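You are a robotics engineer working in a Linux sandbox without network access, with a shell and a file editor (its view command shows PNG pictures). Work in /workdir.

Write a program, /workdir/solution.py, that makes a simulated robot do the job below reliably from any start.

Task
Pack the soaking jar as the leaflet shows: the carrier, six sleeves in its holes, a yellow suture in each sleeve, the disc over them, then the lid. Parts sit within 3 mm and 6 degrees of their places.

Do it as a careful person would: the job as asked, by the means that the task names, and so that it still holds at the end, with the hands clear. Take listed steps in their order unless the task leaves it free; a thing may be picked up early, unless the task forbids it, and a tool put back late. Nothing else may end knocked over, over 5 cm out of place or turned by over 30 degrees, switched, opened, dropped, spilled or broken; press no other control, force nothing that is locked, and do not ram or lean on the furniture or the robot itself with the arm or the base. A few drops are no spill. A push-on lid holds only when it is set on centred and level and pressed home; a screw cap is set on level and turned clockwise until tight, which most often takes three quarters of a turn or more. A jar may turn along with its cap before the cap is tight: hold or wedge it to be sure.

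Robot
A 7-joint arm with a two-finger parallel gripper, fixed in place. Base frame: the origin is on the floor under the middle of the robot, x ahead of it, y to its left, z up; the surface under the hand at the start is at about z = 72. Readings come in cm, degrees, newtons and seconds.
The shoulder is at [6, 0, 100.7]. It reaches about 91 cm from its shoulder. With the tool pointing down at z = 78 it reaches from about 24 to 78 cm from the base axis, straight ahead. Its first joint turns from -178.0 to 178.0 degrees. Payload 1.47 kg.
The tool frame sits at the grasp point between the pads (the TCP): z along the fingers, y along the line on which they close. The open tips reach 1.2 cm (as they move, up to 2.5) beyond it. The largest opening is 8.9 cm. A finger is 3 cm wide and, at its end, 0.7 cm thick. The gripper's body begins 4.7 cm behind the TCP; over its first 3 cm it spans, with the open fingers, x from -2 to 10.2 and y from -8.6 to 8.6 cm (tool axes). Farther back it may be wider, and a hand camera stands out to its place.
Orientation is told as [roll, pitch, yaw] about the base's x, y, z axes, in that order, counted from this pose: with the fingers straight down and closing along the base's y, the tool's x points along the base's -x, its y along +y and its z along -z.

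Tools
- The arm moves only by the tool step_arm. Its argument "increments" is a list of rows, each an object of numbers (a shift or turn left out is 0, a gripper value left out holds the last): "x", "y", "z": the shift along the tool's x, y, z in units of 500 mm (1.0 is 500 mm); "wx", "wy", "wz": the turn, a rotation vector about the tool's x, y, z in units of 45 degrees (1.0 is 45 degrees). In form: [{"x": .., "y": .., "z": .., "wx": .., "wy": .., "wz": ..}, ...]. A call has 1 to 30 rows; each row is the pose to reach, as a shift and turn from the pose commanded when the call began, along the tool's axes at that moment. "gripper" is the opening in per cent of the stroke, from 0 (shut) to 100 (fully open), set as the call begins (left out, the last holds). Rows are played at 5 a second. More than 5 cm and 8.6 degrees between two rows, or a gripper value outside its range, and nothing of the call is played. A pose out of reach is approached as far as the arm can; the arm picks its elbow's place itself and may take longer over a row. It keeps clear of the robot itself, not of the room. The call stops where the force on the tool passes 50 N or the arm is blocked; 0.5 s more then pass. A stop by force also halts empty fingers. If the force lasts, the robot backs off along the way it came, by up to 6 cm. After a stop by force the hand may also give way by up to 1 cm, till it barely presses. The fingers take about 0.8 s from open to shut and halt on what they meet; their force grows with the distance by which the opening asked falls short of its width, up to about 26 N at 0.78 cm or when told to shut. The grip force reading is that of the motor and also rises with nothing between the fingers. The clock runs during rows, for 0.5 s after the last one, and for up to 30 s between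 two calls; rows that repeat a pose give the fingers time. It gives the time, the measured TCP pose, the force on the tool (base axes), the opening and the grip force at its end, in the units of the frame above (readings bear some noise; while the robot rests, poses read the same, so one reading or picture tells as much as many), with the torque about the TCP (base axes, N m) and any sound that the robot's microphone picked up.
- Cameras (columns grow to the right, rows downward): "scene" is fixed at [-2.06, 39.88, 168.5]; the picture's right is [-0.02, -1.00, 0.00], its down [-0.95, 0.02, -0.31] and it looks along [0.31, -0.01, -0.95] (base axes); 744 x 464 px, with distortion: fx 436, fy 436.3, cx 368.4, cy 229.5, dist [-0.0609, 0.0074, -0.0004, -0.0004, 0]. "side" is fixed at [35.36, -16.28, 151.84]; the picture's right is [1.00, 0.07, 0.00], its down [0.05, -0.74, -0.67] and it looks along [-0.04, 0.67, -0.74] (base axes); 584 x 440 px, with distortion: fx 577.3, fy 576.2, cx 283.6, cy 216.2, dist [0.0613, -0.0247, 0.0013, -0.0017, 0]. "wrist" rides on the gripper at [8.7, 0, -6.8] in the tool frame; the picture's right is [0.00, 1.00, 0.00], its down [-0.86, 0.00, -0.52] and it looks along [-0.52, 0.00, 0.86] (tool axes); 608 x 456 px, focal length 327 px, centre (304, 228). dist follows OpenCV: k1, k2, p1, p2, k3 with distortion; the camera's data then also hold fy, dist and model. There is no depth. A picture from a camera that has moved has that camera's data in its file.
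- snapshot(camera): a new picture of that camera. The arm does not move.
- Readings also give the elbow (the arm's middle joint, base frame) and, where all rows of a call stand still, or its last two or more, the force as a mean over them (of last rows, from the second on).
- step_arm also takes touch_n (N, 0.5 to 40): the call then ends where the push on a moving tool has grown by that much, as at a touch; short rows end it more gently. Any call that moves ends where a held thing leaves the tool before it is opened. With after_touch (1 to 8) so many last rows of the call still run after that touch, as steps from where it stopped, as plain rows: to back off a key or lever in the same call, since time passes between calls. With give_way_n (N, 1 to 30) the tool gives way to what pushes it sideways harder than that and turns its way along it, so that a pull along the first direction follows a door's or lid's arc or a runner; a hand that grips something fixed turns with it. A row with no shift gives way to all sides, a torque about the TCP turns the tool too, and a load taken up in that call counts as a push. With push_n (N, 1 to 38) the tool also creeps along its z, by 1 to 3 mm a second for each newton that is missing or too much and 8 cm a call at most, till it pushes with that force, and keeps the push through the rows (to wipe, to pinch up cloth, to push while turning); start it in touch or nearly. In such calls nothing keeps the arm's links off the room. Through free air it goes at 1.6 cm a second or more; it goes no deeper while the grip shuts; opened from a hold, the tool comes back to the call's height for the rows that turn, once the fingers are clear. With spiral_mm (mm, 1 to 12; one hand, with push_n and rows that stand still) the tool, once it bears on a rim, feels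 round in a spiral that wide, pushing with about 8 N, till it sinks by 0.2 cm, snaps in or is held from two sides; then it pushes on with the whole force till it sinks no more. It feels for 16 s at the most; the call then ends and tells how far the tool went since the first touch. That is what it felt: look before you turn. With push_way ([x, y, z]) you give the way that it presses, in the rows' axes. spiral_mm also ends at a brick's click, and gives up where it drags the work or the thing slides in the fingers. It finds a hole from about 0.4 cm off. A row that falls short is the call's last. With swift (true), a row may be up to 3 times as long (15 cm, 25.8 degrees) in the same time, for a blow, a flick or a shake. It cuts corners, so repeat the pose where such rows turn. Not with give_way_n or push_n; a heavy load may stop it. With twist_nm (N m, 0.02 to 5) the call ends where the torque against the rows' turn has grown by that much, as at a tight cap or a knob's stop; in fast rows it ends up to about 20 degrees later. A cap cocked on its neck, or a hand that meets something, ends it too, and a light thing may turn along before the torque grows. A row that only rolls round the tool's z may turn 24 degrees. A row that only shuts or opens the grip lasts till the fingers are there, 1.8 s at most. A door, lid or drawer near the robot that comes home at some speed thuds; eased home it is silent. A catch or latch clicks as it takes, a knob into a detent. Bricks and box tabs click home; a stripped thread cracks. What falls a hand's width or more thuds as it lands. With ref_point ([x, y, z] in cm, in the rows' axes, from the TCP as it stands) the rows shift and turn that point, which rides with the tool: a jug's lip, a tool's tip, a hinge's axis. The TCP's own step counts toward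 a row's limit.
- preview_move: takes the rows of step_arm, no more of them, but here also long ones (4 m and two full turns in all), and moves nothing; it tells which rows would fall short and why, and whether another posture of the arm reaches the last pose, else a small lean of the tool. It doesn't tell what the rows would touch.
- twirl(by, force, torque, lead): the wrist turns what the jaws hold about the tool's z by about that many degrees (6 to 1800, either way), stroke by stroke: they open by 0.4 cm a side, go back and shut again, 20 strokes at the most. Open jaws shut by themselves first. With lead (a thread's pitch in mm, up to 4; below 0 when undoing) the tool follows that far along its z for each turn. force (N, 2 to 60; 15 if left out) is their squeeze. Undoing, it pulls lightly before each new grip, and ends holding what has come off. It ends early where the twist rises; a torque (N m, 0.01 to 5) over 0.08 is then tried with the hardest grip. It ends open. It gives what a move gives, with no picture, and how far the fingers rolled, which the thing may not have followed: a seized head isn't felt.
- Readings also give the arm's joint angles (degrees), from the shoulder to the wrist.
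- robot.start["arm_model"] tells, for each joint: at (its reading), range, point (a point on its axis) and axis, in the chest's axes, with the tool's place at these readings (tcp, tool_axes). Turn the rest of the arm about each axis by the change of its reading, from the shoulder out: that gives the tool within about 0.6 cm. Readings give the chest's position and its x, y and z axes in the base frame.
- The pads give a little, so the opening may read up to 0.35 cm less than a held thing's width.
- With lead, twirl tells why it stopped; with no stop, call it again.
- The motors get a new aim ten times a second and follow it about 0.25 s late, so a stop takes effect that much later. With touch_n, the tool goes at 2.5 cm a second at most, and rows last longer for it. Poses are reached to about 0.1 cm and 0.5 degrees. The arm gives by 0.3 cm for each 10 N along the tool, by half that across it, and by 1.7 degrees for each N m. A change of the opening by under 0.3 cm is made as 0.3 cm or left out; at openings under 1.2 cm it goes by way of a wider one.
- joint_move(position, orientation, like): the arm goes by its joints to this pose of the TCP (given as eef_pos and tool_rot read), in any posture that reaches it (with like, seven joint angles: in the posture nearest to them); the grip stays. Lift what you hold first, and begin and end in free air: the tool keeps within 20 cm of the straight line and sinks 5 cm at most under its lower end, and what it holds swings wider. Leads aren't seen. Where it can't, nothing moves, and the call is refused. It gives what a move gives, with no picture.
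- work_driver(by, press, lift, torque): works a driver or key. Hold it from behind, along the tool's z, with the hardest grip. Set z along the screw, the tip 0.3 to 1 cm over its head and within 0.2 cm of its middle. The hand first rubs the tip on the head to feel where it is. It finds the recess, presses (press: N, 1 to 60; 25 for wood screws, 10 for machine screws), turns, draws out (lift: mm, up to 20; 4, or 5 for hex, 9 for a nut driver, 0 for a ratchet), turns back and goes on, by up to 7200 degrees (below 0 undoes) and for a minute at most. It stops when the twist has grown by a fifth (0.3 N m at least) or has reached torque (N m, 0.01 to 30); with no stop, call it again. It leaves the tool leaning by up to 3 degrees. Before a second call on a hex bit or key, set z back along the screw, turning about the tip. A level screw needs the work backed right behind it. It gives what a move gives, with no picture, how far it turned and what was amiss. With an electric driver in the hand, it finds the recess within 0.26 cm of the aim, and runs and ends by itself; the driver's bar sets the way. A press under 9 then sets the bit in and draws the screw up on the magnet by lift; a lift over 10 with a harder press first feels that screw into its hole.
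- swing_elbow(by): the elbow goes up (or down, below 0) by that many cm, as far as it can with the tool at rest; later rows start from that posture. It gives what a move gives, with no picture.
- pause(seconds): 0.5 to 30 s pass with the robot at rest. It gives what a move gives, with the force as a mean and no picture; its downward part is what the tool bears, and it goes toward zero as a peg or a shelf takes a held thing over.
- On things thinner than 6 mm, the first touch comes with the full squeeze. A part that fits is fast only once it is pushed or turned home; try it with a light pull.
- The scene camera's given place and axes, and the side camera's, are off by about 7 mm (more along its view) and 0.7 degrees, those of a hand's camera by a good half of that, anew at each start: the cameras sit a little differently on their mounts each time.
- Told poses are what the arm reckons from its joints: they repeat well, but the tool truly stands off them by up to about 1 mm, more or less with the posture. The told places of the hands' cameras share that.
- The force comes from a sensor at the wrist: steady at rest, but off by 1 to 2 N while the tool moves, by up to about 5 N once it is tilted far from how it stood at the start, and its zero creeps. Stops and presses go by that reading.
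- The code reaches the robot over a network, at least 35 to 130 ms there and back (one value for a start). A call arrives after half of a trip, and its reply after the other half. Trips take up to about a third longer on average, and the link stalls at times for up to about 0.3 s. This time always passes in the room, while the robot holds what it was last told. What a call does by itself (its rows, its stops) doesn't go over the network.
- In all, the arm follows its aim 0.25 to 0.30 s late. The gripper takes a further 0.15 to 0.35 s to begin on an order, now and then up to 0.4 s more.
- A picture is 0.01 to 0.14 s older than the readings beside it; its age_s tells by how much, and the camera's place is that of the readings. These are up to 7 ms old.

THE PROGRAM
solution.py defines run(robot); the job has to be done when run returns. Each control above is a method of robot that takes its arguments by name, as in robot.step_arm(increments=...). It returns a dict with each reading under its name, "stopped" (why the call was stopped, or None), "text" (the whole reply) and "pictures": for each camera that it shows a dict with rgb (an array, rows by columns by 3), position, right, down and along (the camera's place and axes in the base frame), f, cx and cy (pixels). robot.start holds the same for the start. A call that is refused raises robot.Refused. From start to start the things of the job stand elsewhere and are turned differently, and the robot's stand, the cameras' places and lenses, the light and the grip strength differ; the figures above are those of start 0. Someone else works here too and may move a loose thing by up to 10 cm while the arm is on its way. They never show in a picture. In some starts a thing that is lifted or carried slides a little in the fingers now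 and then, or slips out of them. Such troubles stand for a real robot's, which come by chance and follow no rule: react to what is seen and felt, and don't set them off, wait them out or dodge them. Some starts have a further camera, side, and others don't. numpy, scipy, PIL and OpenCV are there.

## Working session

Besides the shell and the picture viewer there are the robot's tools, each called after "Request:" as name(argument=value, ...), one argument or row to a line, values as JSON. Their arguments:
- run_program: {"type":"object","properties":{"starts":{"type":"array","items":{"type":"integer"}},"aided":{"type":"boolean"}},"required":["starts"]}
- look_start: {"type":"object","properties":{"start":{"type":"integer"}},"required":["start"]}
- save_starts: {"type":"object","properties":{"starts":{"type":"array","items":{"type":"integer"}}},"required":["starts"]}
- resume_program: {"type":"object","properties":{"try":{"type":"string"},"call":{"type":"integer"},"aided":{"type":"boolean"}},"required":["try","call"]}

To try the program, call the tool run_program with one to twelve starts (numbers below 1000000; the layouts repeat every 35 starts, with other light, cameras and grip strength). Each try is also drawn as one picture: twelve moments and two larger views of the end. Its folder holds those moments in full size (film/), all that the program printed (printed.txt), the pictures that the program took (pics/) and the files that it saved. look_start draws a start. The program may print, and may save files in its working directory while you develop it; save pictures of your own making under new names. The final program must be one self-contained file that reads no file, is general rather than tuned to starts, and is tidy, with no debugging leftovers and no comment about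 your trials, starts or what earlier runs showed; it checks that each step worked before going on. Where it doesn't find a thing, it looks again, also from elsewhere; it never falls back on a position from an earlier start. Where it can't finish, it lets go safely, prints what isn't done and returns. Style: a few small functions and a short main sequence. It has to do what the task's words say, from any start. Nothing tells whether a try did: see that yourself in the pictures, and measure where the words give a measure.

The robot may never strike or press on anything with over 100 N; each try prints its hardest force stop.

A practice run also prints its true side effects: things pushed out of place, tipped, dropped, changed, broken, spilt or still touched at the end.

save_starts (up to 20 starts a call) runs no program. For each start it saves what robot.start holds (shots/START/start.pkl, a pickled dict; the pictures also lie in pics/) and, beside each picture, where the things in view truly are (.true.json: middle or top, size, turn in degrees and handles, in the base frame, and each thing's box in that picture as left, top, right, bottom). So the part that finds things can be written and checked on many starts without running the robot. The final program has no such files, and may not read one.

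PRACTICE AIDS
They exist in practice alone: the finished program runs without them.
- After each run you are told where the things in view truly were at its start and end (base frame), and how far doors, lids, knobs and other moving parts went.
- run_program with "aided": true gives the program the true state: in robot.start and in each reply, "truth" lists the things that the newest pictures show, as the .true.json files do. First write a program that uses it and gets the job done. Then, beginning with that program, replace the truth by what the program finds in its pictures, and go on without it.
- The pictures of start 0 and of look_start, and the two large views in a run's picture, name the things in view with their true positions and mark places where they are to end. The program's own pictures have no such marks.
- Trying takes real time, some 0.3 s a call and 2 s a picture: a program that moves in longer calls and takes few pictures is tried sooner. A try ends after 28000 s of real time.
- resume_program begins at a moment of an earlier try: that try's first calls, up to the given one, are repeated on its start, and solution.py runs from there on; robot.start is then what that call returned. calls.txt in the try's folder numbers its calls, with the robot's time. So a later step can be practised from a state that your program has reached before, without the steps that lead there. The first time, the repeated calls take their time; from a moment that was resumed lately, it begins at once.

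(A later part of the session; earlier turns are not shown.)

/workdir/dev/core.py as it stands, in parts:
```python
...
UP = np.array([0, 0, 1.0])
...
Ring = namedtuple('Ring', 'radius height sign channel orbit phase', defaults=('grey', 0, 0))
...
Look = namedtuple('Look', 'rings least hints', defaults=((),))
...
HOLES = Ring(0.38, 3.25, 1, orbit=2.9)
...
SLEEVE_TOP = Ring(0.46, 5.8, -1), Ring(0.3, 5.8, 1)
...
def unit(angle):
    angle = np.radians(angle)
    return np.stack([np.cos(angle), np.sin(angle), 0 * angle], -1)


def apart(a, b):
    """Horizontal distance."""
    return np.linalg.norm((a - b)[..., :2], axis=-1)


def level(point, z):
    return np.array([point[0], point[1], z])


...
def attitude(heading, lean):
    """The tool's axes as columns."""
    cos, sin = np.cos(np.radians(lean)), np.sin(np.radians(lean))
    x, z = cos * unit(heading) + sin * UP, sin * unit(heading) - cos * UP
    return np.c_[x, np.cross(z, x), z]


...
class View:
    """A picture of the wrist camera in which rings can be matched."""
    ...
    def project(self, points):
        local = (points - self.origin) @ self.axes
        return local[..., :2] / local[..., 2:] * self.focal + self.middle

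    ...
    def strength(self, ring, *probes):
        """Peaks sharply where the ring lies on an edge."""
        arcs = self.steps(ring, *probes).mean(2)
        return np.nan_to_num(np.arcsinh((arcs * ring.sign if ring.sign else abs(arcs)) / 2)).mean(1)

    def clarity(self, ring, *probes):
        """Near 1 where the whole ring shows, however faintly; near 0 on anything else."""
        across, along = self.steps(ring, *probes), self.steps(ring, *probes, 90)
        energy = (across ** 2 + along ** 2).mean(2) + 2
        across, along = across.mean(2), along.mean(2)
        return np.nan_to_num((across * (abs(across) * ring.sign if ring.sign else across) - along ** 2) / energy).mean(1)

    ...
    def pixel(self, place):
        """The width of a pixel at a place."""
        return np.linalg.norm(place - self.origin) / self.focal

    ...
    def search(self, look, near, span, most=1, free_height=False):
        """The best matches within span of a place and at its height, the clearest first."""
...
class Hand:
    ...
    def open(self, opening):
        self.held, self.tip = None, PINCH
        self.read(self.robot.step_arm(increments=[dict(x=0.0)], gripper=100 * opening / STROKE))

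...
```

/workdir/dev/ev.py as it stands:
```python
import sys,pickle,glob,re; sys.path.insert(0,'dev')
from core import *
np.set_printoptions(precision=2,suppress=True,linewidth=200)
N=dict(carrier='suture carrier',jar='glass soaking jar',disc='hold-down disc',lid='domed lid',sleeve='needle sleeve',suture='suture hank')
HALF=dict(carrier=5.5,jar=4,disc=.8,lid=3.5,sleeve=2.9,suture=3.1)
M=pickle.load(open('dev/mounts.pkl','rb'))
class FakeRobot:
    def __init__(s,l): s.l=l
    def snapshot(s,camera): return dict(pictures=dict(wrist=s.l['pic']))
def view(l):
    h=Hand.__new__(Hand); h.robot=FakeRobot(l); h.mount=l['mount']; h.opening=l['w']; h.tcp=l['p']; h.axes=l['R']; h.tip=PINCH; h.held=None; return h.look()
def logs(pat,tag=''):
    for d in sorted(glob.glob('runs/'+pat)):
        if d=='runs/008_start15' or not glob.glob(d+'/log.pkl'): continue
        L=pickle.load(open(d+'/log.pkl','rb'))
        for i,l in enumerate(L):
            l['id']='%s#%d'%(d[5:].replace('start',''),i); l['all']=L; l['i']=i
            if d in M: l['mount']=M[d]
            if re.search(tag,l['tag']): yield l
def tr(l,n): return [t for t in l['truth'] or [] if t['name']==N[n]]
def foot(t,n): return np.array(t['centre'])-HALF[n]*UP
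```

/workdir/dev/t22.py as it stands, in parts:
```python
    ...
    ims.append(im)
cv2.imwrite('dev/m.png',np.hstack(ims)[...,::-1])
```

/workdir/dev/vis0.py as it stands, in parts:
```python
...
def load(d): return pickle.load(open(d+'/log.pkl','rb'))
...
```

```bash
cd /workdir; cat > dev/t23.py <<'EOF'
import sys; sys.path.insert(0,'dev')
from ev import *
for l in logs(sys.argv[1],'held '+sys.argv[2]):
    n=sys.argv[2]; at=l['p']+l['R']@l['tip']
    T=[t for t in tr(l,n) if np.linalg.norm(np.array(t['centre'])-at)<5]
    prev=[p for p in l['all'][:l['i']] if 'take '+n in p['tag']][-1]
    tk=[a for a in prev['notes'] if a[0]=='take'][0]; pl=[a for a in prev['notes'] if a[0]=='plan'][-1][1]; g=[a for a in prev['notes'] if a[0]=='gripped']
    T0=[t for t in tr(prev,n) if apart(np.array(t['centre']),tk[2][1])<1.2]
    A=attitude(pl[1],0); up=attitude(l['h'],pl[2])@l['R'].T
    d=(up@(np.array(T[0]['centre'])-at)-HALF[n]*UP)@attitude(l['h'],0)*[1,1,-1] if T else None
    downs=[a for a in l['notes'] if a[0]=='down']
    print('%-11s'%l['id'],'lean %2d'%pl[2],'clar %.2f'%tk[2][0],'pick err',(tk[2][1]-foot(T0[0],n))@A if T0 else None,'tilt0',T0[0].get('tilt') if T0 else None,'| held',d,'tilt',T[0].get('tilt') if T else None,'w %.2f'%l['w'],'tries',len(downs),' '.join('%.1f'%a[3][2] for a in downs[:4]))
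EOF
python3 dev/t23.py '022*' suture
```

```text
022_12#36   lean 24 clar 0.90 pick err [ 0.07 -0.09  0.  ] tilt0 2 | held [0.01 0.11 0.02] tilt 5 w 0.45 tries 1 -0.1
022_12#39   lean 21 clar 0.91 pick err [-0.1   0.02  0.  ] tilt0 2 | held [0.05 0.02 0.05] tilt 1 w 0.45 tries 1 -0.1
022_12#42   lean 21 clar 0.92 pick err [0.07 0.04 0.  ] tilt0 2 | held [-0.25  0.04  0.01] tilt 1 w 0.45 tries 1 0.0
022_12#45   lean 21 clar 0.93 pick err [0.05 0.07 0.  ] tilt0 2 | held [-0.05  0.06  0.01] tilt 2 w 0.45 tries 1 0.0
022_12#48   lean 21 clar 0.85 pick err [ 0.   -0.09  0.  ] tilt0 2 | held [-0.03 -0.02  0.05] tilt 1 w 0.45 tries 1 -0.0
022_12#51   lean 18 clar 0.93 pick err [0.17 0.04 0.  ] tilt0 0 | held [-0.1  -0.07  0.01] tilt 3 w 0.45 tries 1 -0.0
022_14#37   lean 21 clar 0.96 pick err [-0.04  0.08  0.  ] tilt0 2 | held [ 0.1   0.06 -0.06] tilt 3 w 0.45 tries 1 -0.0
022_14#40   lean 21 clar 0.97 pick err [ 0.07 -0.07  0.  ] tilt0 2 | held [-0.09  0.05  0.01] tilt 2 w 0.45 tries 1 0.1
022_14#45   lean 21 clar 0.98 pick err [0.1  0.05 0.  ] tilt0 2 | held [0.02 0.03 0.01] tilt 3 w 0.45 tries 1 -0.0
022_14#48   lean 18 clar 0.96 pick err [ 0.   -0.08  0.  ] tilt0 2 | held [-0.1   0.06  0.03] tilt 3 w 0.45 tries 1 0.0
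022_14#51   lean 42 clar 0.98 pick err [ 0.13 -0.    0.  ] tilt0 2 | held [-0.01  0.06  0.02] tilt 24 w 0.48 tries 1 0.0
022_14#55   lean 33 clar 0.73 pick err [-0.12  0.07  0.  ] tilt0 5 | held [0.21 0.01 0.05] tilt 10 w 0.45 tries 2 3.8 2.2
022_18#36   lean 21 clar 0.95 pick err [ 0.2  -0.17  0.  ] tilt0 2 | held [-0.13  0.09  0.01] tilt 2 w 0.44 tries 1 -0.1
022_18#39   lean 21 clar 0.92 pick err [-0.02  0.15  0.  ] tilt0 2 | held [-0.09  0.02 -0.05] tilt 3 w 0.44 tries 1 -0.0
022_18#42   lean 21 clar 0.97 pick err [-0.1  -0.14  0.  ] tilt0 2 | held [ 0.17  0.09 -0.04] tilt 1 w 0.44 tries 1 -0.0
022_18#45   lean 21 clar 0.91 pick err [0.06 0.26 0.  ] tilt0 2 | held [-0.11 -0.11 -0.02] tilt 3 w 0.44 tries 1 -0.1
022_18#48   lean 21 clar 0.92 pick err [0.11 0.19 0.  ] tilt0 3 | held [-0.04  0.06 -0.01] tilt 3 w 0.44 tries 2 3.9 0.0
022_18#51   lean 21 clar 0.82 pick err [0.01 0.2  0.  ] tilt0 3 | held [-0.04 -0.05 -0.  ] tilt 4 w 0.44 tries 1 -0.0
022_22#36   lean 21 clar 0.95 pick err [-0.13 -0.04  0.  ] tilt0 2 | held [-0.07 -0.03 -0.02] tilt 3 w 0.45 tries 1 -0.1
022_22#39   lean 21 clar 0.93 pick err [0.05 0.06 0.  ] tilt0 2 | held [0.03 0.01 0.01] tilt 1 w 0.45 tries 1 -0.0
022_22#42   lean 21 clar 0.95 pick err [-0.09  0.06  0.  ] tilt0 2 | held [ 0.08 -0.04  0.02] tilt 2 w 0.45 tries 1 -0.0
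022_22#45   lean 21 clar 0.94 pick err [-0.11  0.05  0.  ] tilt0 2 | held [ 0.03 -0.01 -0.  ] tilt 1 w 0.45 tries 1 -0.0
022_22#48   lean 18 clar 0.98 pick err [-0.08  0.09  0.  ] tilt0 2 | held [-0.19 -0.02  0.02] tilt 4 w 0.45 tries 1 -0.0
022_22#51   lean 18 clar 0.99 pick err [-0.03 -0.05  0.  ] tilt0 2 | held [ 0.05 -0.04 -0.01] tilt 0 w 0.45 tries 1 0.0
022_23#36   lean 21 clar 0.95 pick err [-0.17 -0.01  0.  ] tilt0 2 | held [0.08 0.01 0.03] tilt 3 w 0.43 tries 1 0.0
022_23#39   lean 21 clar 0.94 pick err [-0.1   0.05  0.  ] tilt0 2 | held [ 0.04 -0.    0.04] tilt 3 w 0.43 tries 1 0.0
022_23#42   lean 21 clar 0.93 pick err [ 0.01 -0.02  0.  ] tilt0 2 | held [-0.11 -0.02 -0.  ] tilt 1 w 0.43 tries 1 -0.0
022_23#45   lean 21 clar 0.94 pick err [-0.04  0.02  0.  ] tilt0 2 | held [ 0.   -0.05  0.02] tilt 3 w 0.43 tries 1 -0.0
022_23#48   lean 18 clar 0.95 pick err [0.05 0.   0.  ] tilt0 2 | held [-0.04  0.05  0.05] tilt 3 w 0.43 tries 1 -0.0
022_23#51   lean 15 clar 0.96 pick err [-0.06 -0.03  0.  ] tilt0 2 | held [-0.01  0.06 -0.02] tilt 3 w 0.43 tries 1 -0.0
022_26#36   lean 21 clar 0.96 pick err [ 0.12 -0.03  0.  ] tilt0 2 | held [-0.05 -0.03 -0.  ] tilt 3 w 0.43 tries 1 0.0
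022_26#39   lean 21 clar 0.99 pick err [ 0.06 -0.07  0.  ] tilt0 2 | held [-0.11  0.06  0.03] tilt 2 w 0.43 tries 1 0.1
022_26#42   lean 21 clar 0.94 pick err [ 0.08 -0.01  0.  ] tilt0 2 | held [-0.16  0.06 -0.03] tilt 2 w 0.43 tries 13 0.9 0.9 0.9 0.9
022_26#43   lean 21 clar 0.94 pick err [ 0.08 -0.01  0.  ] tilt0 2 | held [-0.33  0.05  0.03] tilt 5 w 0.43 tries 13 0.8 3.8 0.8 0.8
022_26#44   lean 21 clar 0.94 pick err [ 0.08 -0.01  0.  ] tilt0 2 | held [-0.53 -0.    0.1 ] tilt 10 w 0.43 tries 22 0.8 0.8 0.8 0.7
022_27#36   lean 18 clar 0.99 pick err [0.05 0.01 0.  ] tilt0 2 | held [0.05 0.06 0.02] tilt 2 w 0.45 tries 1 -0.0
022_27#39   lean 15 clar 0.97 pick err [ 0.03 -0.01  0.  ] tilt0 2 | held [ 0.05 -0.   -0.02] tilt 5 w 0.45 tries 1 -0.0
022_27#42   lean 21 clar 0.99 pick err [ 0.04 -0.06  0.  ] tilt0 2 | held [ 0.03  0.09 -0.06] tilt 3 w 0.45 tries 1 -0.0
022_27#45   lean 18 clar 0.99 pick err [ 0.06 -0.04  0.  ] tilt0 2 | held [ 0.08 -0.    0.01] tilt 0 w 0.45 tries 1 -0.0
022_27#48   lean 18 clar 0.97 pick err [0.02 0.06 0.  ] tilt0 2 | held [-0.14 -0.03 -0.02] tilt 0 w 0.45 tries 2 3.9 -0.0
022_27#51   lean 33 clar 0.98 pick err [ 0.05 -0.02  0.  ] tilt0 2 | held [0.06 0.07 0.05] tilt 14 w 0.45 tries 1 -0.1
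022_28#36   lean 21 clar 0.94 pick err [ 0.02 -0.03  0.  ] tilt0 2 | held [-0.06 -0.06  0.04] tilt 3 w 0.44 tries 1 -0.1
022_28#39   lean 21 clar 0.90 pick err [-0.11  0.06  0.  ] tilt0 2 | held [ 0.23 -0.11  0.09] tilt 1 w 0.44 tries 3 3.8 0.9 -0.0
022_28#42   lean 21 clar 0.88 pick err [-0.07  0.08  0.  ] tilt0 2 | held [ 0.05 -0.03 -0.03] tilt 1 w 0.44 tries 1 -0.1
022_28#45   lean 21 clar 0.92 pick err [0.02 0.02 0.  ] tilt0 2 | held [-0.09 -0.05 -0.01] tilt 3 w 0.44 tries 1 -0.0
022_28#48   lean 21 clar 0.93 pick err [ 0.02 -0.02  0.  ] tilt0 2 | held [-0.19 -0.02  0.  ] tilt 3 w 0.44 tries 2 3.8 0.0
022_28#52   lean 18 clar 0.92 pick err [ 0.07 -0.01  0.  ] tilt0 2 | held [-0.18  0.04  0.01] tilt 0 w 0.44 tries 2 3.9 -0.0
022_29#36   lean 24 clar 0.97 pick err [-0.02 -0.08  0.  ] tilt0 2 | held [-0.12  0.09 -0.05] tilt 4 w 0.45 tries 13 0.9 0.9 0.9 3.8
022_29#37   lean 24 clar 0.97 pick err [-0.02 -0.08  0.  ] tilt0 2 | held [-0.36  0.1   0.05] tilt 11 w 0.45 tries 12 0.9 0.8 0.7 0.7
022_29#40   lean 24 clar 0.98 pick err [-0.03 -0.04  0.  ] tilt0 2 | held [-0.04  0.11  0.01] tilt 3 w 0.45 tries 1 -0.0
022_29#43   lean 21 clar 0.95 pick err [0.04 0.03 0.  ] tilt0 2 | held [-0.09  0.   -0.03] tilt 2 w 0.45 tries 1 -0.0
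022_29#46   lean 21 clar 0.98 pick err [-0.01 -0.01  0.  ] tilt0 2 | held [-0.08  0.1  -0.05] tilt 1 w 0.45 tries 1 -0.0
022_29#49   lean 42 clar 0.98 pick err [ 0.01 -0.08  0.  ] tilt0 2 | held [-0.1   0.04 -0.03] tilt 23 w 0.45 tries 1 -0.0
022_29#52   lean 42 clar 0.94 pick err [ 0.09 -0.11  0.  ] tilt0 2 | held [-0.03  0.01 -0.05] tilt 24 w 0.45 tries 1 -0.0
022_32#36   lean 21 clar 0.93 pick err [ 0.06 -0.09  0.  ] tilt0 2 | held [-0.03  0.08  0.  ] tilt 2 w 0.45 tries 1 0.0
022_32#39   lean 21 clar 0.92 pick err [-0.04 -0.13  0.  ] tilt0 2 | held [-0.01  0.07  0.02] tilt 2 w 0.45 tries 1 0.1
022_32#42   lean 21 clar 0.95 pick err [ 0.07 -0.02  0.  ] tilt0 2 | held [-0.03 -0.06 -0.03] tilt 3 w 0.45 tries 13 0.9 0.9 0.9 0.9
022_32#45   lean 42 clar 0.96 pick err [0.1  0.02 0.  ] tilt0 2 | held [-0.07 -0.02 -0.04] tilt 24 w 0.45 tries 1 0.0
022_32#48   lean 42 clar 0.96 pick err [ 0.06 -0.02  0.  ] tilt0 2 | held [ 0.07 -0.04 -0.06] tilt 21 w 0.45 tries 1 0.1
022_32#51   lean 33 clar 0.87 pick err [0.08 0.05 0.  ] tilt0 4 | held [ 0.03  0.03 -0.01] tilt 11 w 0.45 tries 1 -0.0
022_33#36   lean 18 clar 0.94 pick err [ 0.13 -0.05  0.  ] tilt0 2 | held [-0.13  0.03  0.03] tilt 1 w 0.43 tries 1 0.0
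022_33#39   lean 21 clar 0.93 pick err [-0.01  0.05  0.  ] tilt0 2 | held [ 0.03 -0.02  0.  ] tilt 4 w 0.43 tries 1 0.1
022_33#42   lean 21 clar 0.96 pick err [-0.03 -0.07  0.  ] tilt0 2 | held [ 0.04 -0.04  0.03] tilt 1 w 0.43 tries 1 -0.0
022_33#45   lean 21 clar 0.93 pick err [0.08 0.09 0.  ] tilt0 2 | held [-0.06 -0.05  0.06] tilt 4 w 0.43 tries 2 3.8 0.0
022_33#49   lean 21 clar 0.94 pick err [0.03 0.05 0.  ] tilt0 3 | held [-0.1  -0.01 -0.04] tilt 3 w 0.43 tries 2 3.8 -0.0
022_33#52   lean 18 clar 0.92 pick err [ 0.1  -0.07  0.  ] tilt0 2 | held [-0.05  0.01 -0.06] tilt 3 w 0.43 tries 1 0.0
022_34#36   lean 21 clar 0.93 pick err [-0.05  0.05  0.  ] tilt0 2 | held [-0.07 -0.09 -0.03] tilt 3 w 0.43 tries 1 -0.0
022_34#39   lean 18 clar 0.92 pick err [0.05 0.04 0.  ] tilt0 2 | held [-0.06 -0.03  0.02] tilt 2 w 0.43 tries 1 -0.0
022_34#42   lean 21 clar 0.89 pick err [-0.06  0.09  0.  ] tilt0 2 | held [ 0.16 -0.03 -0.05] tilt 3 w 0.43 tries 1 0.0
022_34#45   lean 21 clar 0.91 pick err [ 0.1  -0.01  0.  ] tilt0 2 | held [-0.07  0.02 -0.02] tilt 0 w 0.43 tries 1 -0.0
022_34#48   lean 42 clar 0.83 pick err [-0.01  0.03  0.  ] tilt0 2 | held [-0.11  0.01 -0.08] tilt 24 w 0.43 tries 1 0.1
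022_34#51   lean 42 clar 0.90 pick err [-0.04  0.15  0.  ] tilt0 2 | held [-0.02 -0.11  0.02] tilt 24 w 0.47 tries 1 0.0
```

```bash
cd /workdir; cat > dev/t24.py <<'EOF'
import sys; sys.path.insert(0,'dev')
from ev import *
ims=[]
want=sys.argv[1].split(',')
for l in logs('022*','held suture'):
    if l['id'][4:] not in want: continue
    v=View(l['pic'],l['mount']); at=l['p']+l['R']@l['tip']
    u=v.project(at); s=7
    M2=np.array([[s,0,70-s*u[0]],[0,s,180-s*u[1]]],float)
    im=cv2.warpAffine(l['pic']['rgb'],M2,(140,520),flags=cv2.INTER_CUBIC)
    im[180,:20]=(255,0,0); im[180,-20:]=(255,0,0)
    u2=v.project(at+.5*unit(l['h'])); y=int(180+s*(u2[1]-u[1])); im[y,:12]=(0,255,255)
    cv2.putText(im,l['id'][4:],(2,14),0,.5,(255,255,255),1); ims.append(im)
n=8
rows=[np.hstack(ims[i:i+n]+[ims[0]*0]*(n-len(ims[i:i+n]))) for i in range(0,len(ims),n)]
cv2.imwrite('dev/m.png',np.vstack(rows)[...,::-1])
EOF
python3 dev/t24.py '26#36,26#39,26#42,26#43,26#44,29#36,29#37,29#40,32#36,32#42,32#45,28#39,28#48,14#55,14#51,12#42'
```

```text
(no output)
```

View /workdir/dev/m.png

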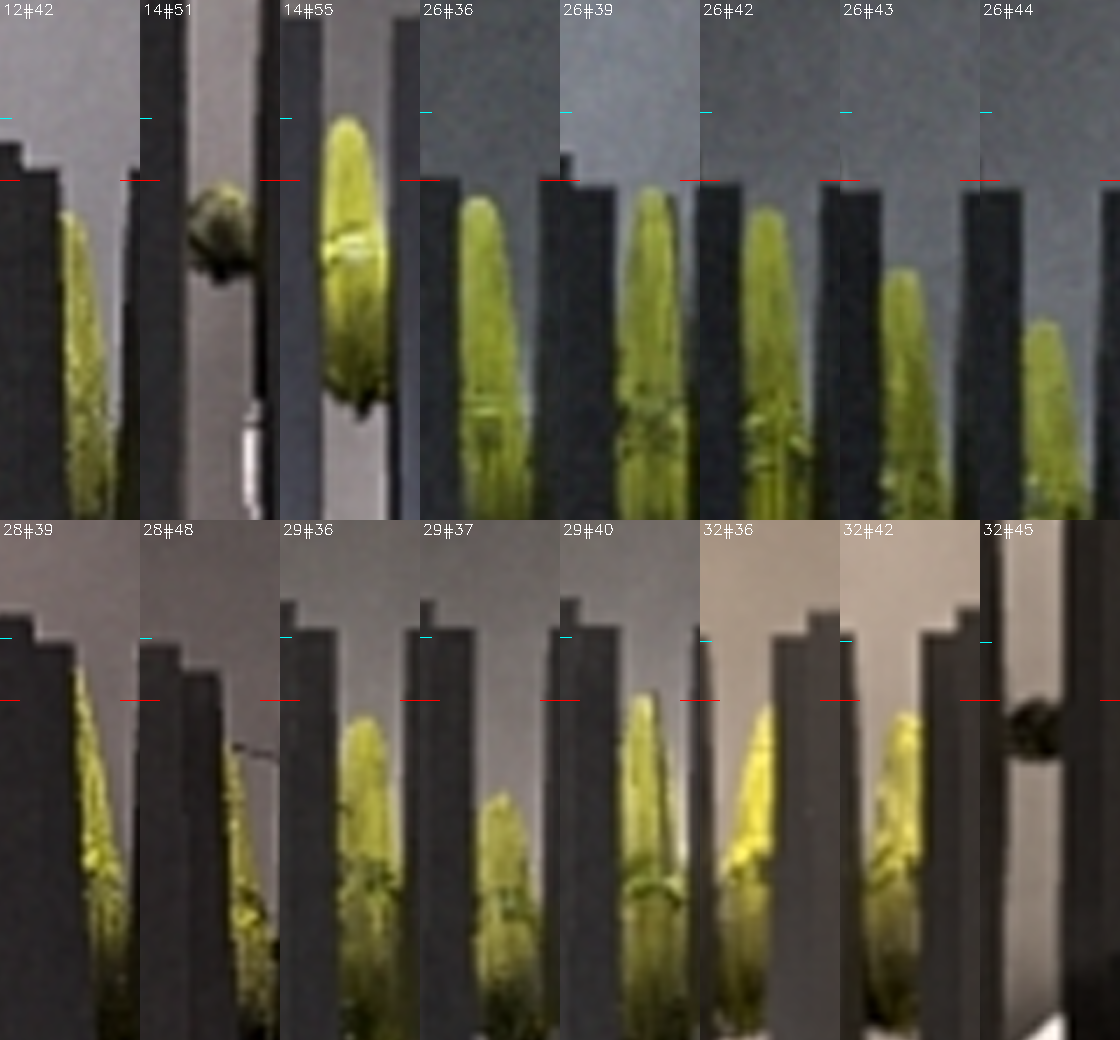

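```bash
cd /workdir; cat > dev/t25.py <<'EOF'
import sys; sys.path.insert(0,'dev')
from ev import *
for l in logs(sys.argv[1],'held suture'):
    ab=[a for a in l['notes'] if a[0]=='above']
    if not ab: continue
    goal=ab[0][4]; downs=[a for a in l['notes'] if a[0]=='down']
    S=min(tr(l,'sleeve'),key=lambda t:apart(np.array(t['centre']),goal)); C=tr(l,'carrier')[0]; j=[a for a in l['notes'] if a[0]=='jar'][-1]
    v=view(l); top=v.search(Look(SLEEVE_TOP,0),level(goal,73.1),.8)[0]
    print('%-10s'%l['id'],'goal-sleeve',(goal-S['centre'])[:2],'tilt',S.get('tilt'),'z %.1f'%S['centre'][2],'seen top-goal',(top.place-goal)[:2],'%.2f'%top.clarity,'car',(j[1][1]-C['centre'])[:2],'yaw %.1f'%((j[1][2]-C['yaw']+30)%60-30),'tries',len(downs),' '.join('%.1f'%a[3][2] for a in downs[:3]))
EOF
python3 dev/t25.py '022*'
```

```text
022_12#36  goal-sleeve [-0.04 -0.06] tilt 1 z 76.0 seen top-goal [-0.01  0.  ] 0.90 car [-0.06 -0.14] yaw -0.1 tries 1 -0.1
022_12#39  goal-sleeve [-0.1  -0.13] tilt 0 z 76.0 seen top-goal [0.01 0.03] 0.81 car [-0.09 -0.16] yaw -0.3 tries 1 -0.1
022_12#42  goal-sleeve [-0.18 -0.1 ] tilt 0 z 76.0 seen top-goal [0.05 0.03] 0.83 car [-0.1  -0.14] yaw 0.0 tries 1 0.0
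022_12#45  goal-sleeve [-0.   -0.08] tilt 1 z 76.0 seen top-goal [0.03 0.01] 0.55 car [-0.07 -0.14] yaw -0.3 tries 1 0.0
022_12#48  goal-sleeve [-0.09 -0.1 ] tilt 1 z 76.0 seen top-goal [0.01 0.01] 0.66 car [-0.09 -0.15] yaw -0.0 tries 1 -0.0
022_12#51  goal-sleeve [-0.02 -0.12] tilt 0 z 76.0 seen top-goal [-0.02  0.03] 0.92 car [-0.09 -0.14] yaw -0.3 tries 1 -0.0
022_14#37  goal-sleeve [-0.01  0.1 ] tilt 0 z 76.0 seen top-goal [0.01 0.01] 0.93 car [-0.02  0.02] yaw 0.6 tries 1 -0.0
022_14#40  goal-sleeve [-0.02  0.05] tilt 0 z 76.0 seen top-goal [0.   0.02] 0.65 car [-0.03  0.01] yaw 0.6 tries 1 0.1
022_14#45  goal-sleeve [-0.02  0.01] tilt 1 z 76.0 seen top-goal [0. 0.] 0.83 car [-0.02 -0.01] yaw 0.4 tries 1 -0.0
022_14#48  goal-sleeve [0.03 0.07] tilt 1 z 76.0 seen top-goal [-0.04  0.  ] 0.73 car [0.03 0.  ] yaw 0.7 tries 1 0.0
022_14#51  goal-sleeve [0.04 0.07] tilt 0 z 76.0 seen top-goal [-0.04 -0.01] 0.80 car [0.04 0.02] yaw 0.7 tries 1 0.0
022_14#55  goal-sleeve [-0.01  0.06] tilt 0 z 76.0 seen top-goal [ 0.09 -0.03] 0.72 car [0.01 0.03] yaw -0.7 tries 2 3.8 2.2
022_18#36  goal-sleeve [0.11 0.34] tilt 0 z 76.0 seen top-goal [-0.01 -0.03] 0.79 car [0.05 0.31] yaw -0.1 tries 1 -0.1
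022_18#39  goal-sleeve [0.04 0.24] tilt 0 z 76.0 seen top-goal [ 0.01 -0.01] 0.73 car [0.03 0.24] yaw -0.3 tries 1 -0.0
022_18#42  goal-sleeve [0.02 0.27] tilt 0 z 76.0 seen top-goal [ 0.01 -0.02] 0.53 car [0.06 0.23] yaw -0.1 tries 1 -0.0
022_18#45  goal-sleeve [0.  0.2] tilt 0 z 76.0 seen top-goal [0.03 0.  ] 0.40 car [0.05 0.21] yaw -0.5 tries 1 -0.1
022_18#48  goal-sleeve [0.09 0.19] tilt 1 z 76.0 seen top-goal [-0.01  0.01] 0.81 car [0.1  0.19] yaw -0.1 tries 2 3.9 0.0
022_18#51  goal-sleeve [-0.05  0.2 ] tilt 0 z 76.0 seen top-goal [ 0.02 -0.04] 0.70 car [0.02 0.23] yaw -0.2 tries 1 -0.0
022_22#36  goal-sleeve [-0.07 -0.11] tilt 0 z 76.0 seen top-goal [0.01 0.02] 0.83 car [-0.12 -0.11] yaw 0.0 tries 1 -0.1
022_22#39  goal-sleeve [-0.1  -0.01] tilt 1 z 76.0 seen top-goal [ 0.02 -0.03] 0.45 car [-0.1 -0.1] yaw -0.2 tries 1 -0.0
022_22#42  goal-sleeve [-0.14 -0.16] tilt 1 z 76.0 seen top-goal [0.01 0.02] 0.53 car [-0.11 -0.17] yaw -0.1 tries 1 -0.0
022_22#45  goal-sleeve [-0.07 -0.01] tilt 0 z 76.0 seen top-goal [ 0.04 -0.03] 0.58 car [-0.1  -0.09] yaw -0.3 tries 1 -0.0
022_22#48  goal-sleeve [-0.1  -0.12] tilt 0 z 76.0 seen top-goal [0.02 0.  ] 0.75 car [-0.11 -0.14] yaw -0.4 tries 1 -0.0
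022_22#51  goal-sleeve [-0.15 -0.03] tilt 0 z 76.0 seen top-goal [ 0.02 -0.06] 0.30 car [-0.09 -0.13] yaw -0.1 tries 1 0.0
022_23#36  goal-sleeve [ 0.06 -0.09] tilt 0 z 76.0 seen top-goal [0.   0.01] 0.90 car [ 0.15 -0.08] yaw -0.2 tries 1 0.0
022_23#39  goal-sleeve [ 0.14 -0.14] tilt 1 z 76.0 seen top-goal [0.02 0.02] 0.93 car [ 0.12 -0.09] yaw -0.5 tries 1 0.0
022_23#42  goal-sleeve [ 0.11 -0.15] tilt 1 z 76.0 seen top-goal [ 0.02 -0.  ] 0.81 car [ 0.12 -0.07] yaw -0.1 tries 1 -0.0
022_23#45  goal-sleeve [ 0.13 -0.13] tilt 1 z 76.0 seen top-goal [-0.01  0.  ] 0.83 car [ 0.14 -0.09] yaw -0.4 tries 1 -0.0
022_23#48  goal-sleeve [ 0.1  -0.03] tilt 0 z 76.0 seen top-goal [-0.   -0.03] 0.66 car [ 0.11 -0.07] yaw -0.2 tries 1 -0.0
022_23#51  goal-sleeve [ 0.02 -0.04] tilt 1 z 76.0 seen top-goal [-0.    0.01] 0.85 car [ 0.14 -0.05] yaw -0.4 tries 1 -0.0
022_26#36  goal-sleeve [-0.08  0.1 ] tilt 1 z 76.0 seen top-goal [ 0.01 -0.02] 0.90 car [-0.02  0.11] yaw 0.5 tries 1 0.0
022_26#39  goal-sleeve [0.01 0.13] tilt 1 z 76.0 seen top-goal [0.02 0.01] 0.82 car [-0.03  0.11] yaw 0.7 tries 1 0.1
022_26#42  goal-sleeve [-0.14 -0.61] tilt 0 z 76.0 seen top-goal [0.16 0.69] 0.87 car [0.01 0.1 ] yaw -13.4 tries 13 0.9 0.9 0.9
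022_26#43  goal-sleeve [-0.03  0.08] tilt 1 z 76.0 seen top-goal [ 0.04 -0.03] 0.88 car [-0.02  0.09] yaw -0.2 tries 13 0.8 3.8 0.8
022_26#44  goal-sleeve [0.02 0.08] tilt 1 z 76.0 seen top-goal [0. 0.] 0.92 car [0.02 0.1 ] yaw -0.4 tries 22 0.8 0.8 0.8
022_27#36  goal-sleeve [ 0.04 -0.06] tilt 1 z 76.0 seen top-goal [-0.01  0.01] 0.84 car [ 0.01 -0.03] yaw 0.2 tries 1 -0.0
022_27#39  goal-sleeve [-0.01  0.02] tilt 0 z 76.0 seen top-goal [0.03 0.01] 0.46 car [ 0.02 -0.04] yaw 0.1 tries 1 -0.0
022_27#42  goal-sleeve [-0.06  0.01] tilt 0 z 76.0 seen top-goal [ 0.   -0.03] 0.39 car [-0.02 -0.01] yaw -0.1 tries 1 -0.0
022_27#45  goal-sleeve [ 0.05 -0.02] tilt 0 z 76.0 seen top-goal [ 0.   -0.02] 0.15 car [-0.   -0.01] yaw 0.1 tries 1 -0.0
022_27#48  goal-sleeve [-0.  0.] tilt 1 z 76.0 seen top-goal [ 0.02 -0.01] 0.22 car [-0.02 -0.04] yaw 0.1 tries 2 3.9 -0.0
022_27#51  goal-sleeve [-0.03 -0.01] tilt 0 z 76.0 seen top-goal [-0.01 -0.  ] 0.88 car [-0.01 -0.03] yaw 0.1 tries 1 -0.1
022_28#36  goal-sleeve [-0. -0.] tilt 0 z 76.0 seen top-goal [-0.    0.04] 0.95 car [-0.02 -0.01] yaw 0.1 tries 1 -0.1
022_28#39  goal-sleeve [-0.    0.04] tilt 1 z 76.0 seen top-goal [ 0.03 -0.  ] 0.91 car [-0.04  0.03] yaw -0.2 tries 3 3.8 0.9 -0.0
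022_28#42  goal-sleeve [-0.06  0.01] tilt 0 z 76.0 seen top-goal [ 0.01 -0.03] 0.92 car [-0.05 -0.01] yaw 0.6 tries 1 -0.1
022_28#45  goal-sleeve [-0.04  0.05] tilt 0 z 76.0 seen top-goal [-0.01  0.03] 0.80 car [-0.04  0.05] yaw 0.1 tries 1 -0.0
022_28#48  goal-sleeve [0.06 0.03] tilt 0 z 76.0 seen top-goal [-0.   -0.05] 0.77 car [-0.03  0.02] yaw 0.5 tries 2 3.8 0.0
022_28#52  goal-sleeve [0.07 0.01] tilt 1 z 76.0 seen top-goal [-0.04 -0.01] 0.68 car [-0.02  0.02] yaw 0.2 tries 2 3.9 -0.0
022_29#36  goal-sleeve [ 0.48 -0.41] tilt 0 z 76.0 seen top-goal [-0.54  0.47] 0.95 car [-0.03  0.02] yaw -13.7 tries 13 0.9 0.9 0.9
022_29#37  goal-sleeve [-0.05  0.12] tilt 1 z 76.0 seen top-goal [0.05 0.05] 0.90 car [-0.03  0.06] yaw 0.6 tries 12 0.9 0.8 0.7
022_29#40  goal-sleeve [0.07 0.06] tilt 1 z 76.0 seen top-goal [0.02 0.03] 0.93 car [-0.02  0.09] yaw -0.4 tries 1 -0.0
022_29#43  goal-sleeve [-0.05  0.04] tilt 0 z 76.0 seen top-goal [0.03 0.01] 0.85 car [-0.04  0.1 ] yaw -0.1 tries 1 -0.0
022_29#46  goal-sleeve [-0.11  0.01] tilt 0 z 76.0 seen top-goal [0.04 0.02] 0.41 car [-0.08  0.09] yaw 0.1 tries 1 -0.0
022_29#49  goal-sleeve [-0.04  0.04] tilt 0 z 76.0 seen top-goal [ 0.06 -0.04] 0.55 car [-0.05  0.08] yaw -0.4 tries 1 -0.0
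022_29#52  goal-sleeve [-0.06  0.06] tilt 0 z 76.0 seen top-goal [-0.02 -0.01] 0.85 car [-0.07  0.08] yaw -0.6 tries 1 -0.0
022_32#36  goal-sleeve [0.07 0.15] tilt 0 z 76.0 seen top-goal [-0.02  0.01] 0.42 car [0.07 0.11] yaw 0.1 tries 1 0.0
022_32#39  goal-sleeve [-0.06  0.08] tilt 0 z 76.0 seen top-goal [ 0.03 -0.05] 0.04 car [0.04 0.13] yaw -0.2 tries 1 0.1
022_32#42  goal-sleeve [-0.54 -0.3 ] tilt 0 z 76.0 seen top-goal [0.59 0.41] 0.17 car [0.02 0.15] yaw 14.0 tries 13 0.9 0.9 0.9
022_32#45  goal-sleeve [0.04 0.09] tilt 0 z 76.0 seen top-goal [-0.03 -0.01] -0.05 car [0.03 0.07] yaw 0.3 tries 1 0.0
022_32#48  goal-sleeve [-0.07  0.02] tilt 0 z 76.0 seen top-goal [-0.68  0.63] -0.28 car [0.03 0.04] yaw 1.4 tries 1 0.1
022_32#51  goal-sleeve [-0.   0.2] tilt 1 z 76.0 seen top-goal [ 0.05 -0.09] 0.39 car [0.03 0.12] yaw -0.6 tries 1 -0.0
022_33#36  goal-sleeve [0.12 0.  ] tilt 0 z 76.0 seen top-goal [-0.02  0.  ] 0.88 car [ 0.07 -0.01] yaw -0.0 tries 1 0.0
022_33#39  goal-sleeve [0.1  0.01] tilt 1 z 76.0 seen top-goal [-0.03 -0.  ] 0.93 car [0.1  0.01] yaw -0.0 tries 1 0.1
022_33#42  goal-sleeve [ 0.03 -0.03] tilt 1 z 76.0 seen top-goal [-0.01  0.05] 0.68 car [ 0.08 -0.04] yaw 0.1 tries 1 -0.0
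022_33#45  goal-sleeve [-0.   0.1] tilt 1 z 76.0 seen top-goal [ 0.02 -0.01] 0.83 car [0.08 0.03] yaw -0.6 tries 2 3.8 0.0
022_33#49  goal-sleeve [0.12 0.04] tilt 1 z 76.0 seen top-goal [ 0.01 -0.03] 0.78 car [0.12 0.02] yaw -0.3 tries 2 3.8 -0.0
022_33#52  goal-sleeve [ 0.06 -0.01] tilt 1 z 76.0 seen top-goal [-0.02  0.02] 0.81 car [0.12 0.  ] yaw -0.1 tries 1 0.0
022_34#36  goal-sleeve [ 0.09 -0.06] tilt 0 z 76.0 seen top-goal [-0.    0.01] 0.89 car [ 0.12 -0.06] yaw 0.7 tries 1 -0.0
022_34#39  goal-sleeve [0.12 0.02] tilt 0 z 76.0 seen top-goal [ 0.03 -0.03] 0.44 car [ 0.17 -0.04] yaw 0.6 tries 1 -0.0
022_34#42  goal-sleeve [ 0.05 -0.07] tilt 1 z 76.0 seen top-goal [-0.01  0.02] 0.64 car [ 0.12 -0.1 ] yaw 0.7 tries 1 0.0
022_34#45  goal-sleeve [0.13 0.02] tilt 0 z 76.0 seen top-goal [ 0.02 -0.01] 0.86 car [ 0.15 -0.05] yaw 0.9 tries 1 -0.0
022_34#48  goal-sleeve [ 0.1  -0.02] tilt 0 z 76.0 seen top-goal [ 0.   -0.03] 0.66 car [ 0.15 -0.07] yaw -0.6 tries 1 0.1
022_34#51  goal-sleeve [0.04 0.02] tilt 1 z 76.0 seen top-goal [ 0.04 -0.04] -0.03 car [ 0.12 -0.08] yaw -0.5 tries 1 0.0
```

```bash
cd /workdir; cat > dev/t26.py <<'EOF'
import sys; sys.path.insert(0,'dev')
from ev import *
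D=[]
yaws=np.arange(-30,30,1.5)
R=[HOLES,Ring(0.3,6.3,1,orbit=2.9),Ring(0.46,6.3,-1,orbit=2.9),Ring(0.46,6.3,0,orbit=2.9),Ring(0.46,6.3,1,orbit=2.9),Ring(0.22,6.6,-1,'yellow',orbit=2.9),Ring(0.3,6.3,0,orbit=2.9)]
for pat in ('015*','022*'):
  for l in logs(pat,'jar'):
    j=[a for a in l['notes'] if a[0]=='jar']
    C=tr(l,'carrier')
    if not j or not C or abs(C[0]['centre'][2]-78.1)>.3 or abs(j[-1][1][1][2]-72.6)>.1 or j[-1][1][0]<.5: continue
    v=view(l); p=j[-1][1][1]; g=0.8*v.pixel(p)
    if 'held' in l['tag']:
        n=[a for a in l['notes'] if a[0]=='held'][0][1]
        if n not in('sleeve','suture'): continue
    S=np.array([[[v.strength(r,p[None],C[0]['yaw']+y,gap,8)[0] for y in yaws] for r in R] for gap in (.15,g)]+[[[v.clarity(r,p[None],C[0]['yaw']+y,gap,8)[0] for y in yaws] for r in R] for gap in (.15,g)])
    D.append((l['id'],S,(j[-1][1][2]-C[0]['yaw']+30)%60-30))
pickle.dump(D,open('dev/yaw.pkl','wb'))
EOF
python3 dev/t26.py; cat > dev/t27.py <<'EOF'
import pickle,numpy as np
np.set_printoptions(precision=2,suppress=True,linewidth=200)
D=pickle.load(open('dev/yaw.pkl','rb')); yaws=np.arange(-30,30,1.5); S=np.array([d[1] for d in D]); print(len(D),[(d[0],round(d[2],1)) for d in D if abs(d[2])>2])
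near=abs(yaws)<=1.6; far=abs(yaws)>5
for k,name in enumerate(('str .15','str fine','clar .15','clar fine')):
  for w in ((1,1,1,0,0,0,0),(1,1,0,0,0,0,0),(1,1,0,1,0,0,0),(1,1,1,0,0,1,0),(1,1,0,0,0,1,0),(1,1,0,1,0,1,0),(1,1,0,0,1,1,0)):
    s=np.einsum('nry,r->ny',S[:,k],w); m=(s[:,near].max(1)-s[:,far].max(1))/s.std(1)
    o=np.argsort(m); print(name,w,np.sort(m)[[0,1,2,5,20]],[D[i][0] for i in o[:3]])
EOF
python3 dev/t27.py
```

```text
564 [('015_24#44', np.float64(-14.8)), ('022_26#42', np.float64(-13.4)), ('022_29#36', np.float64(-13.7)), ('022_32#42', np.float64(14.0))]
str .15 (1, 1, 1, 0, 0, 0, 0) [0.55 0.63 0.92 1.06 1.32] ['015_23#16', '015_19#16', '015_22#16']
str .15 (1, 1, 0, 0, 0, 0, 0) [0.72 0.75 0.87 0.91 1.06] ['015_19#16', '015_23#16', '022_28#18']
str .15 (1, 1, 0, 1, 0, 0, 0) [0.89 0.9  0.97 0.99 1.14] ['015_23#16', '015_19#16', '015_24#16']
str .15 (1, 1, 1, 0, 0, 1, 0) [0.55 0.63 0.92 1.06 1.45] ['015_23#16', '015_19#16', '015_22#16']
str .15 (1, 1, 0, 0, 0, 1, 0) [0.72 0.75 0.87 0.91 1.07] ['015_19#16', '015_23#16', '022_28#18']
str .15 (1, 1, 0, 1, 0, 1, 0) [0.89 0.9  0.97 1.   1.16] ['015_23#16', '015_19#16', '015_24#16']
str .15 (1, 1, 0, 0, 1, 1, 0) [0.57 0.61 0.66 0.76 0.83] ['015_18#37', '022_28#36', '015_19#19']
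str fine (1, 1, 1, 0, 0, 0, 0) [0.98 1.08 1.08 1.21 1.46] ['015_19#16', '022_34#18', '015_23#16']
str fine (1, 1, 0, 0, 0, 0, 0) [0.6  0.75 0.86 0.97 1.16] ['015_24#44', '015_18#47', '015_24#47']
str fine (1, 1, 0, 1, 0, 0, 0) [1.12 1.12 1.12 1.21 1.31] ['022_34#18', '015_24#16', '015_19#16']
str fine (1, 1, 1, 0, 0, 1, 0) [0.98 1.08 1.08 1.21 1.48] ['015_19#16', '022_34#18', '015_23#16']
str fine (1, 1, 0, 0, 0, 1, 0) [0.95 0.96 0.97 1.06 1.22] ['022_34#18', '015_19#16', '015_24#16']
str fine (1, 1, 0, 1, 0, 1, 0) [1.12 1.12 1.12 1.2  1.31] ['022_34#18', '015_24#16', '015_19#16']
str fine (1, 1, 0, 0, 1, 1, 0) [0.04 0.35 0.36 0.58 0.71] ['015_18#37', '022_28#36', '022_32#36']
clar .15 (1, 1, 1, 0, 0, 0, 0) [1.31 1.5  1.52 1.82 2.02] ['022_28#49', '022_28#43', '022_28#53']
clar .15 (1, 1, 0, 0, 0, 0, 0) [0.94 1.47 1.53 1.69 1.86] ['022_28#43', '022_28#49', '015_24#46']
clar .15 (1, 1, 0, 1, 0, 0, 0) [1.12 1.53 1.71 1.87 2.05] ['022_28#43', '015_24#46', '015_24#50']
clar .15 (1, 1, 1, 0, 0, 1, 0) [1.72 1.81 1.82 1.87 2.1 ] ['015_24#16', '015_23#16', '022_29#21']
clar .15 (1, 1, 0, 0, 0, 1, 0) [1.61 1.75 1.77 1.78 1.93] ['015_24#16', '022_27#18', '022_12#18']
clar .15 (1, 1, 0, 1, 0, 1, 0) [1.72 1.87 1.87 1.96 2.13] ['015_24#16', '022_26#24', '022_23#19']
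clar .15 (1, 1, 0, 0, 1, 1, 0) [1.06 1.11 1.29 1.4  1.67] ['015_23#32', '015_24#37', '022_28#43']
clar fine (1, 1, 1, 0, 0, 0, 0) [1.93 2.26 2.3  2.33 2.58] ['015_16#16', '015_13#16', '015_23#16']
clar fine (1, 1, 0, 0, 0, 0, 0) [1.52 1.76 1.88 1.98 2.25] ['022_28#43', '022_28#49', '022_28#53']
clar fine (1, 1, 0, 1, 0, 0, 0) [2.17 2.31 2.38 2.4  2.59] ['015_24#16', '022_23#18', '022_23#19']
clar fine (1, 1, 1, 0, 0, 1, 0) [1.93 2.26 2.3  2.33 2.58] ['015_16#16', '015_13#16', '015_23#16']
clar fine (1, 1, 0, 0, 0, 1, 0) [2.08 2.11 2.15 2.17 2.37] ['015_24#16', '015_22#16', '022_34#18']
clar fine (1, 1, 0, 1, 0, 1, 0) [2.17 2.31 2.38 2.4  2.6 ] ['015_24#16', '022_23#18', '022_23#19']
clar fine (1, 1, 0, 0, 1, 1, 0) [0.61 0.66 0.67 0.93 1.36] ['015_24#37', '015_24#32', '022_14#56']
```

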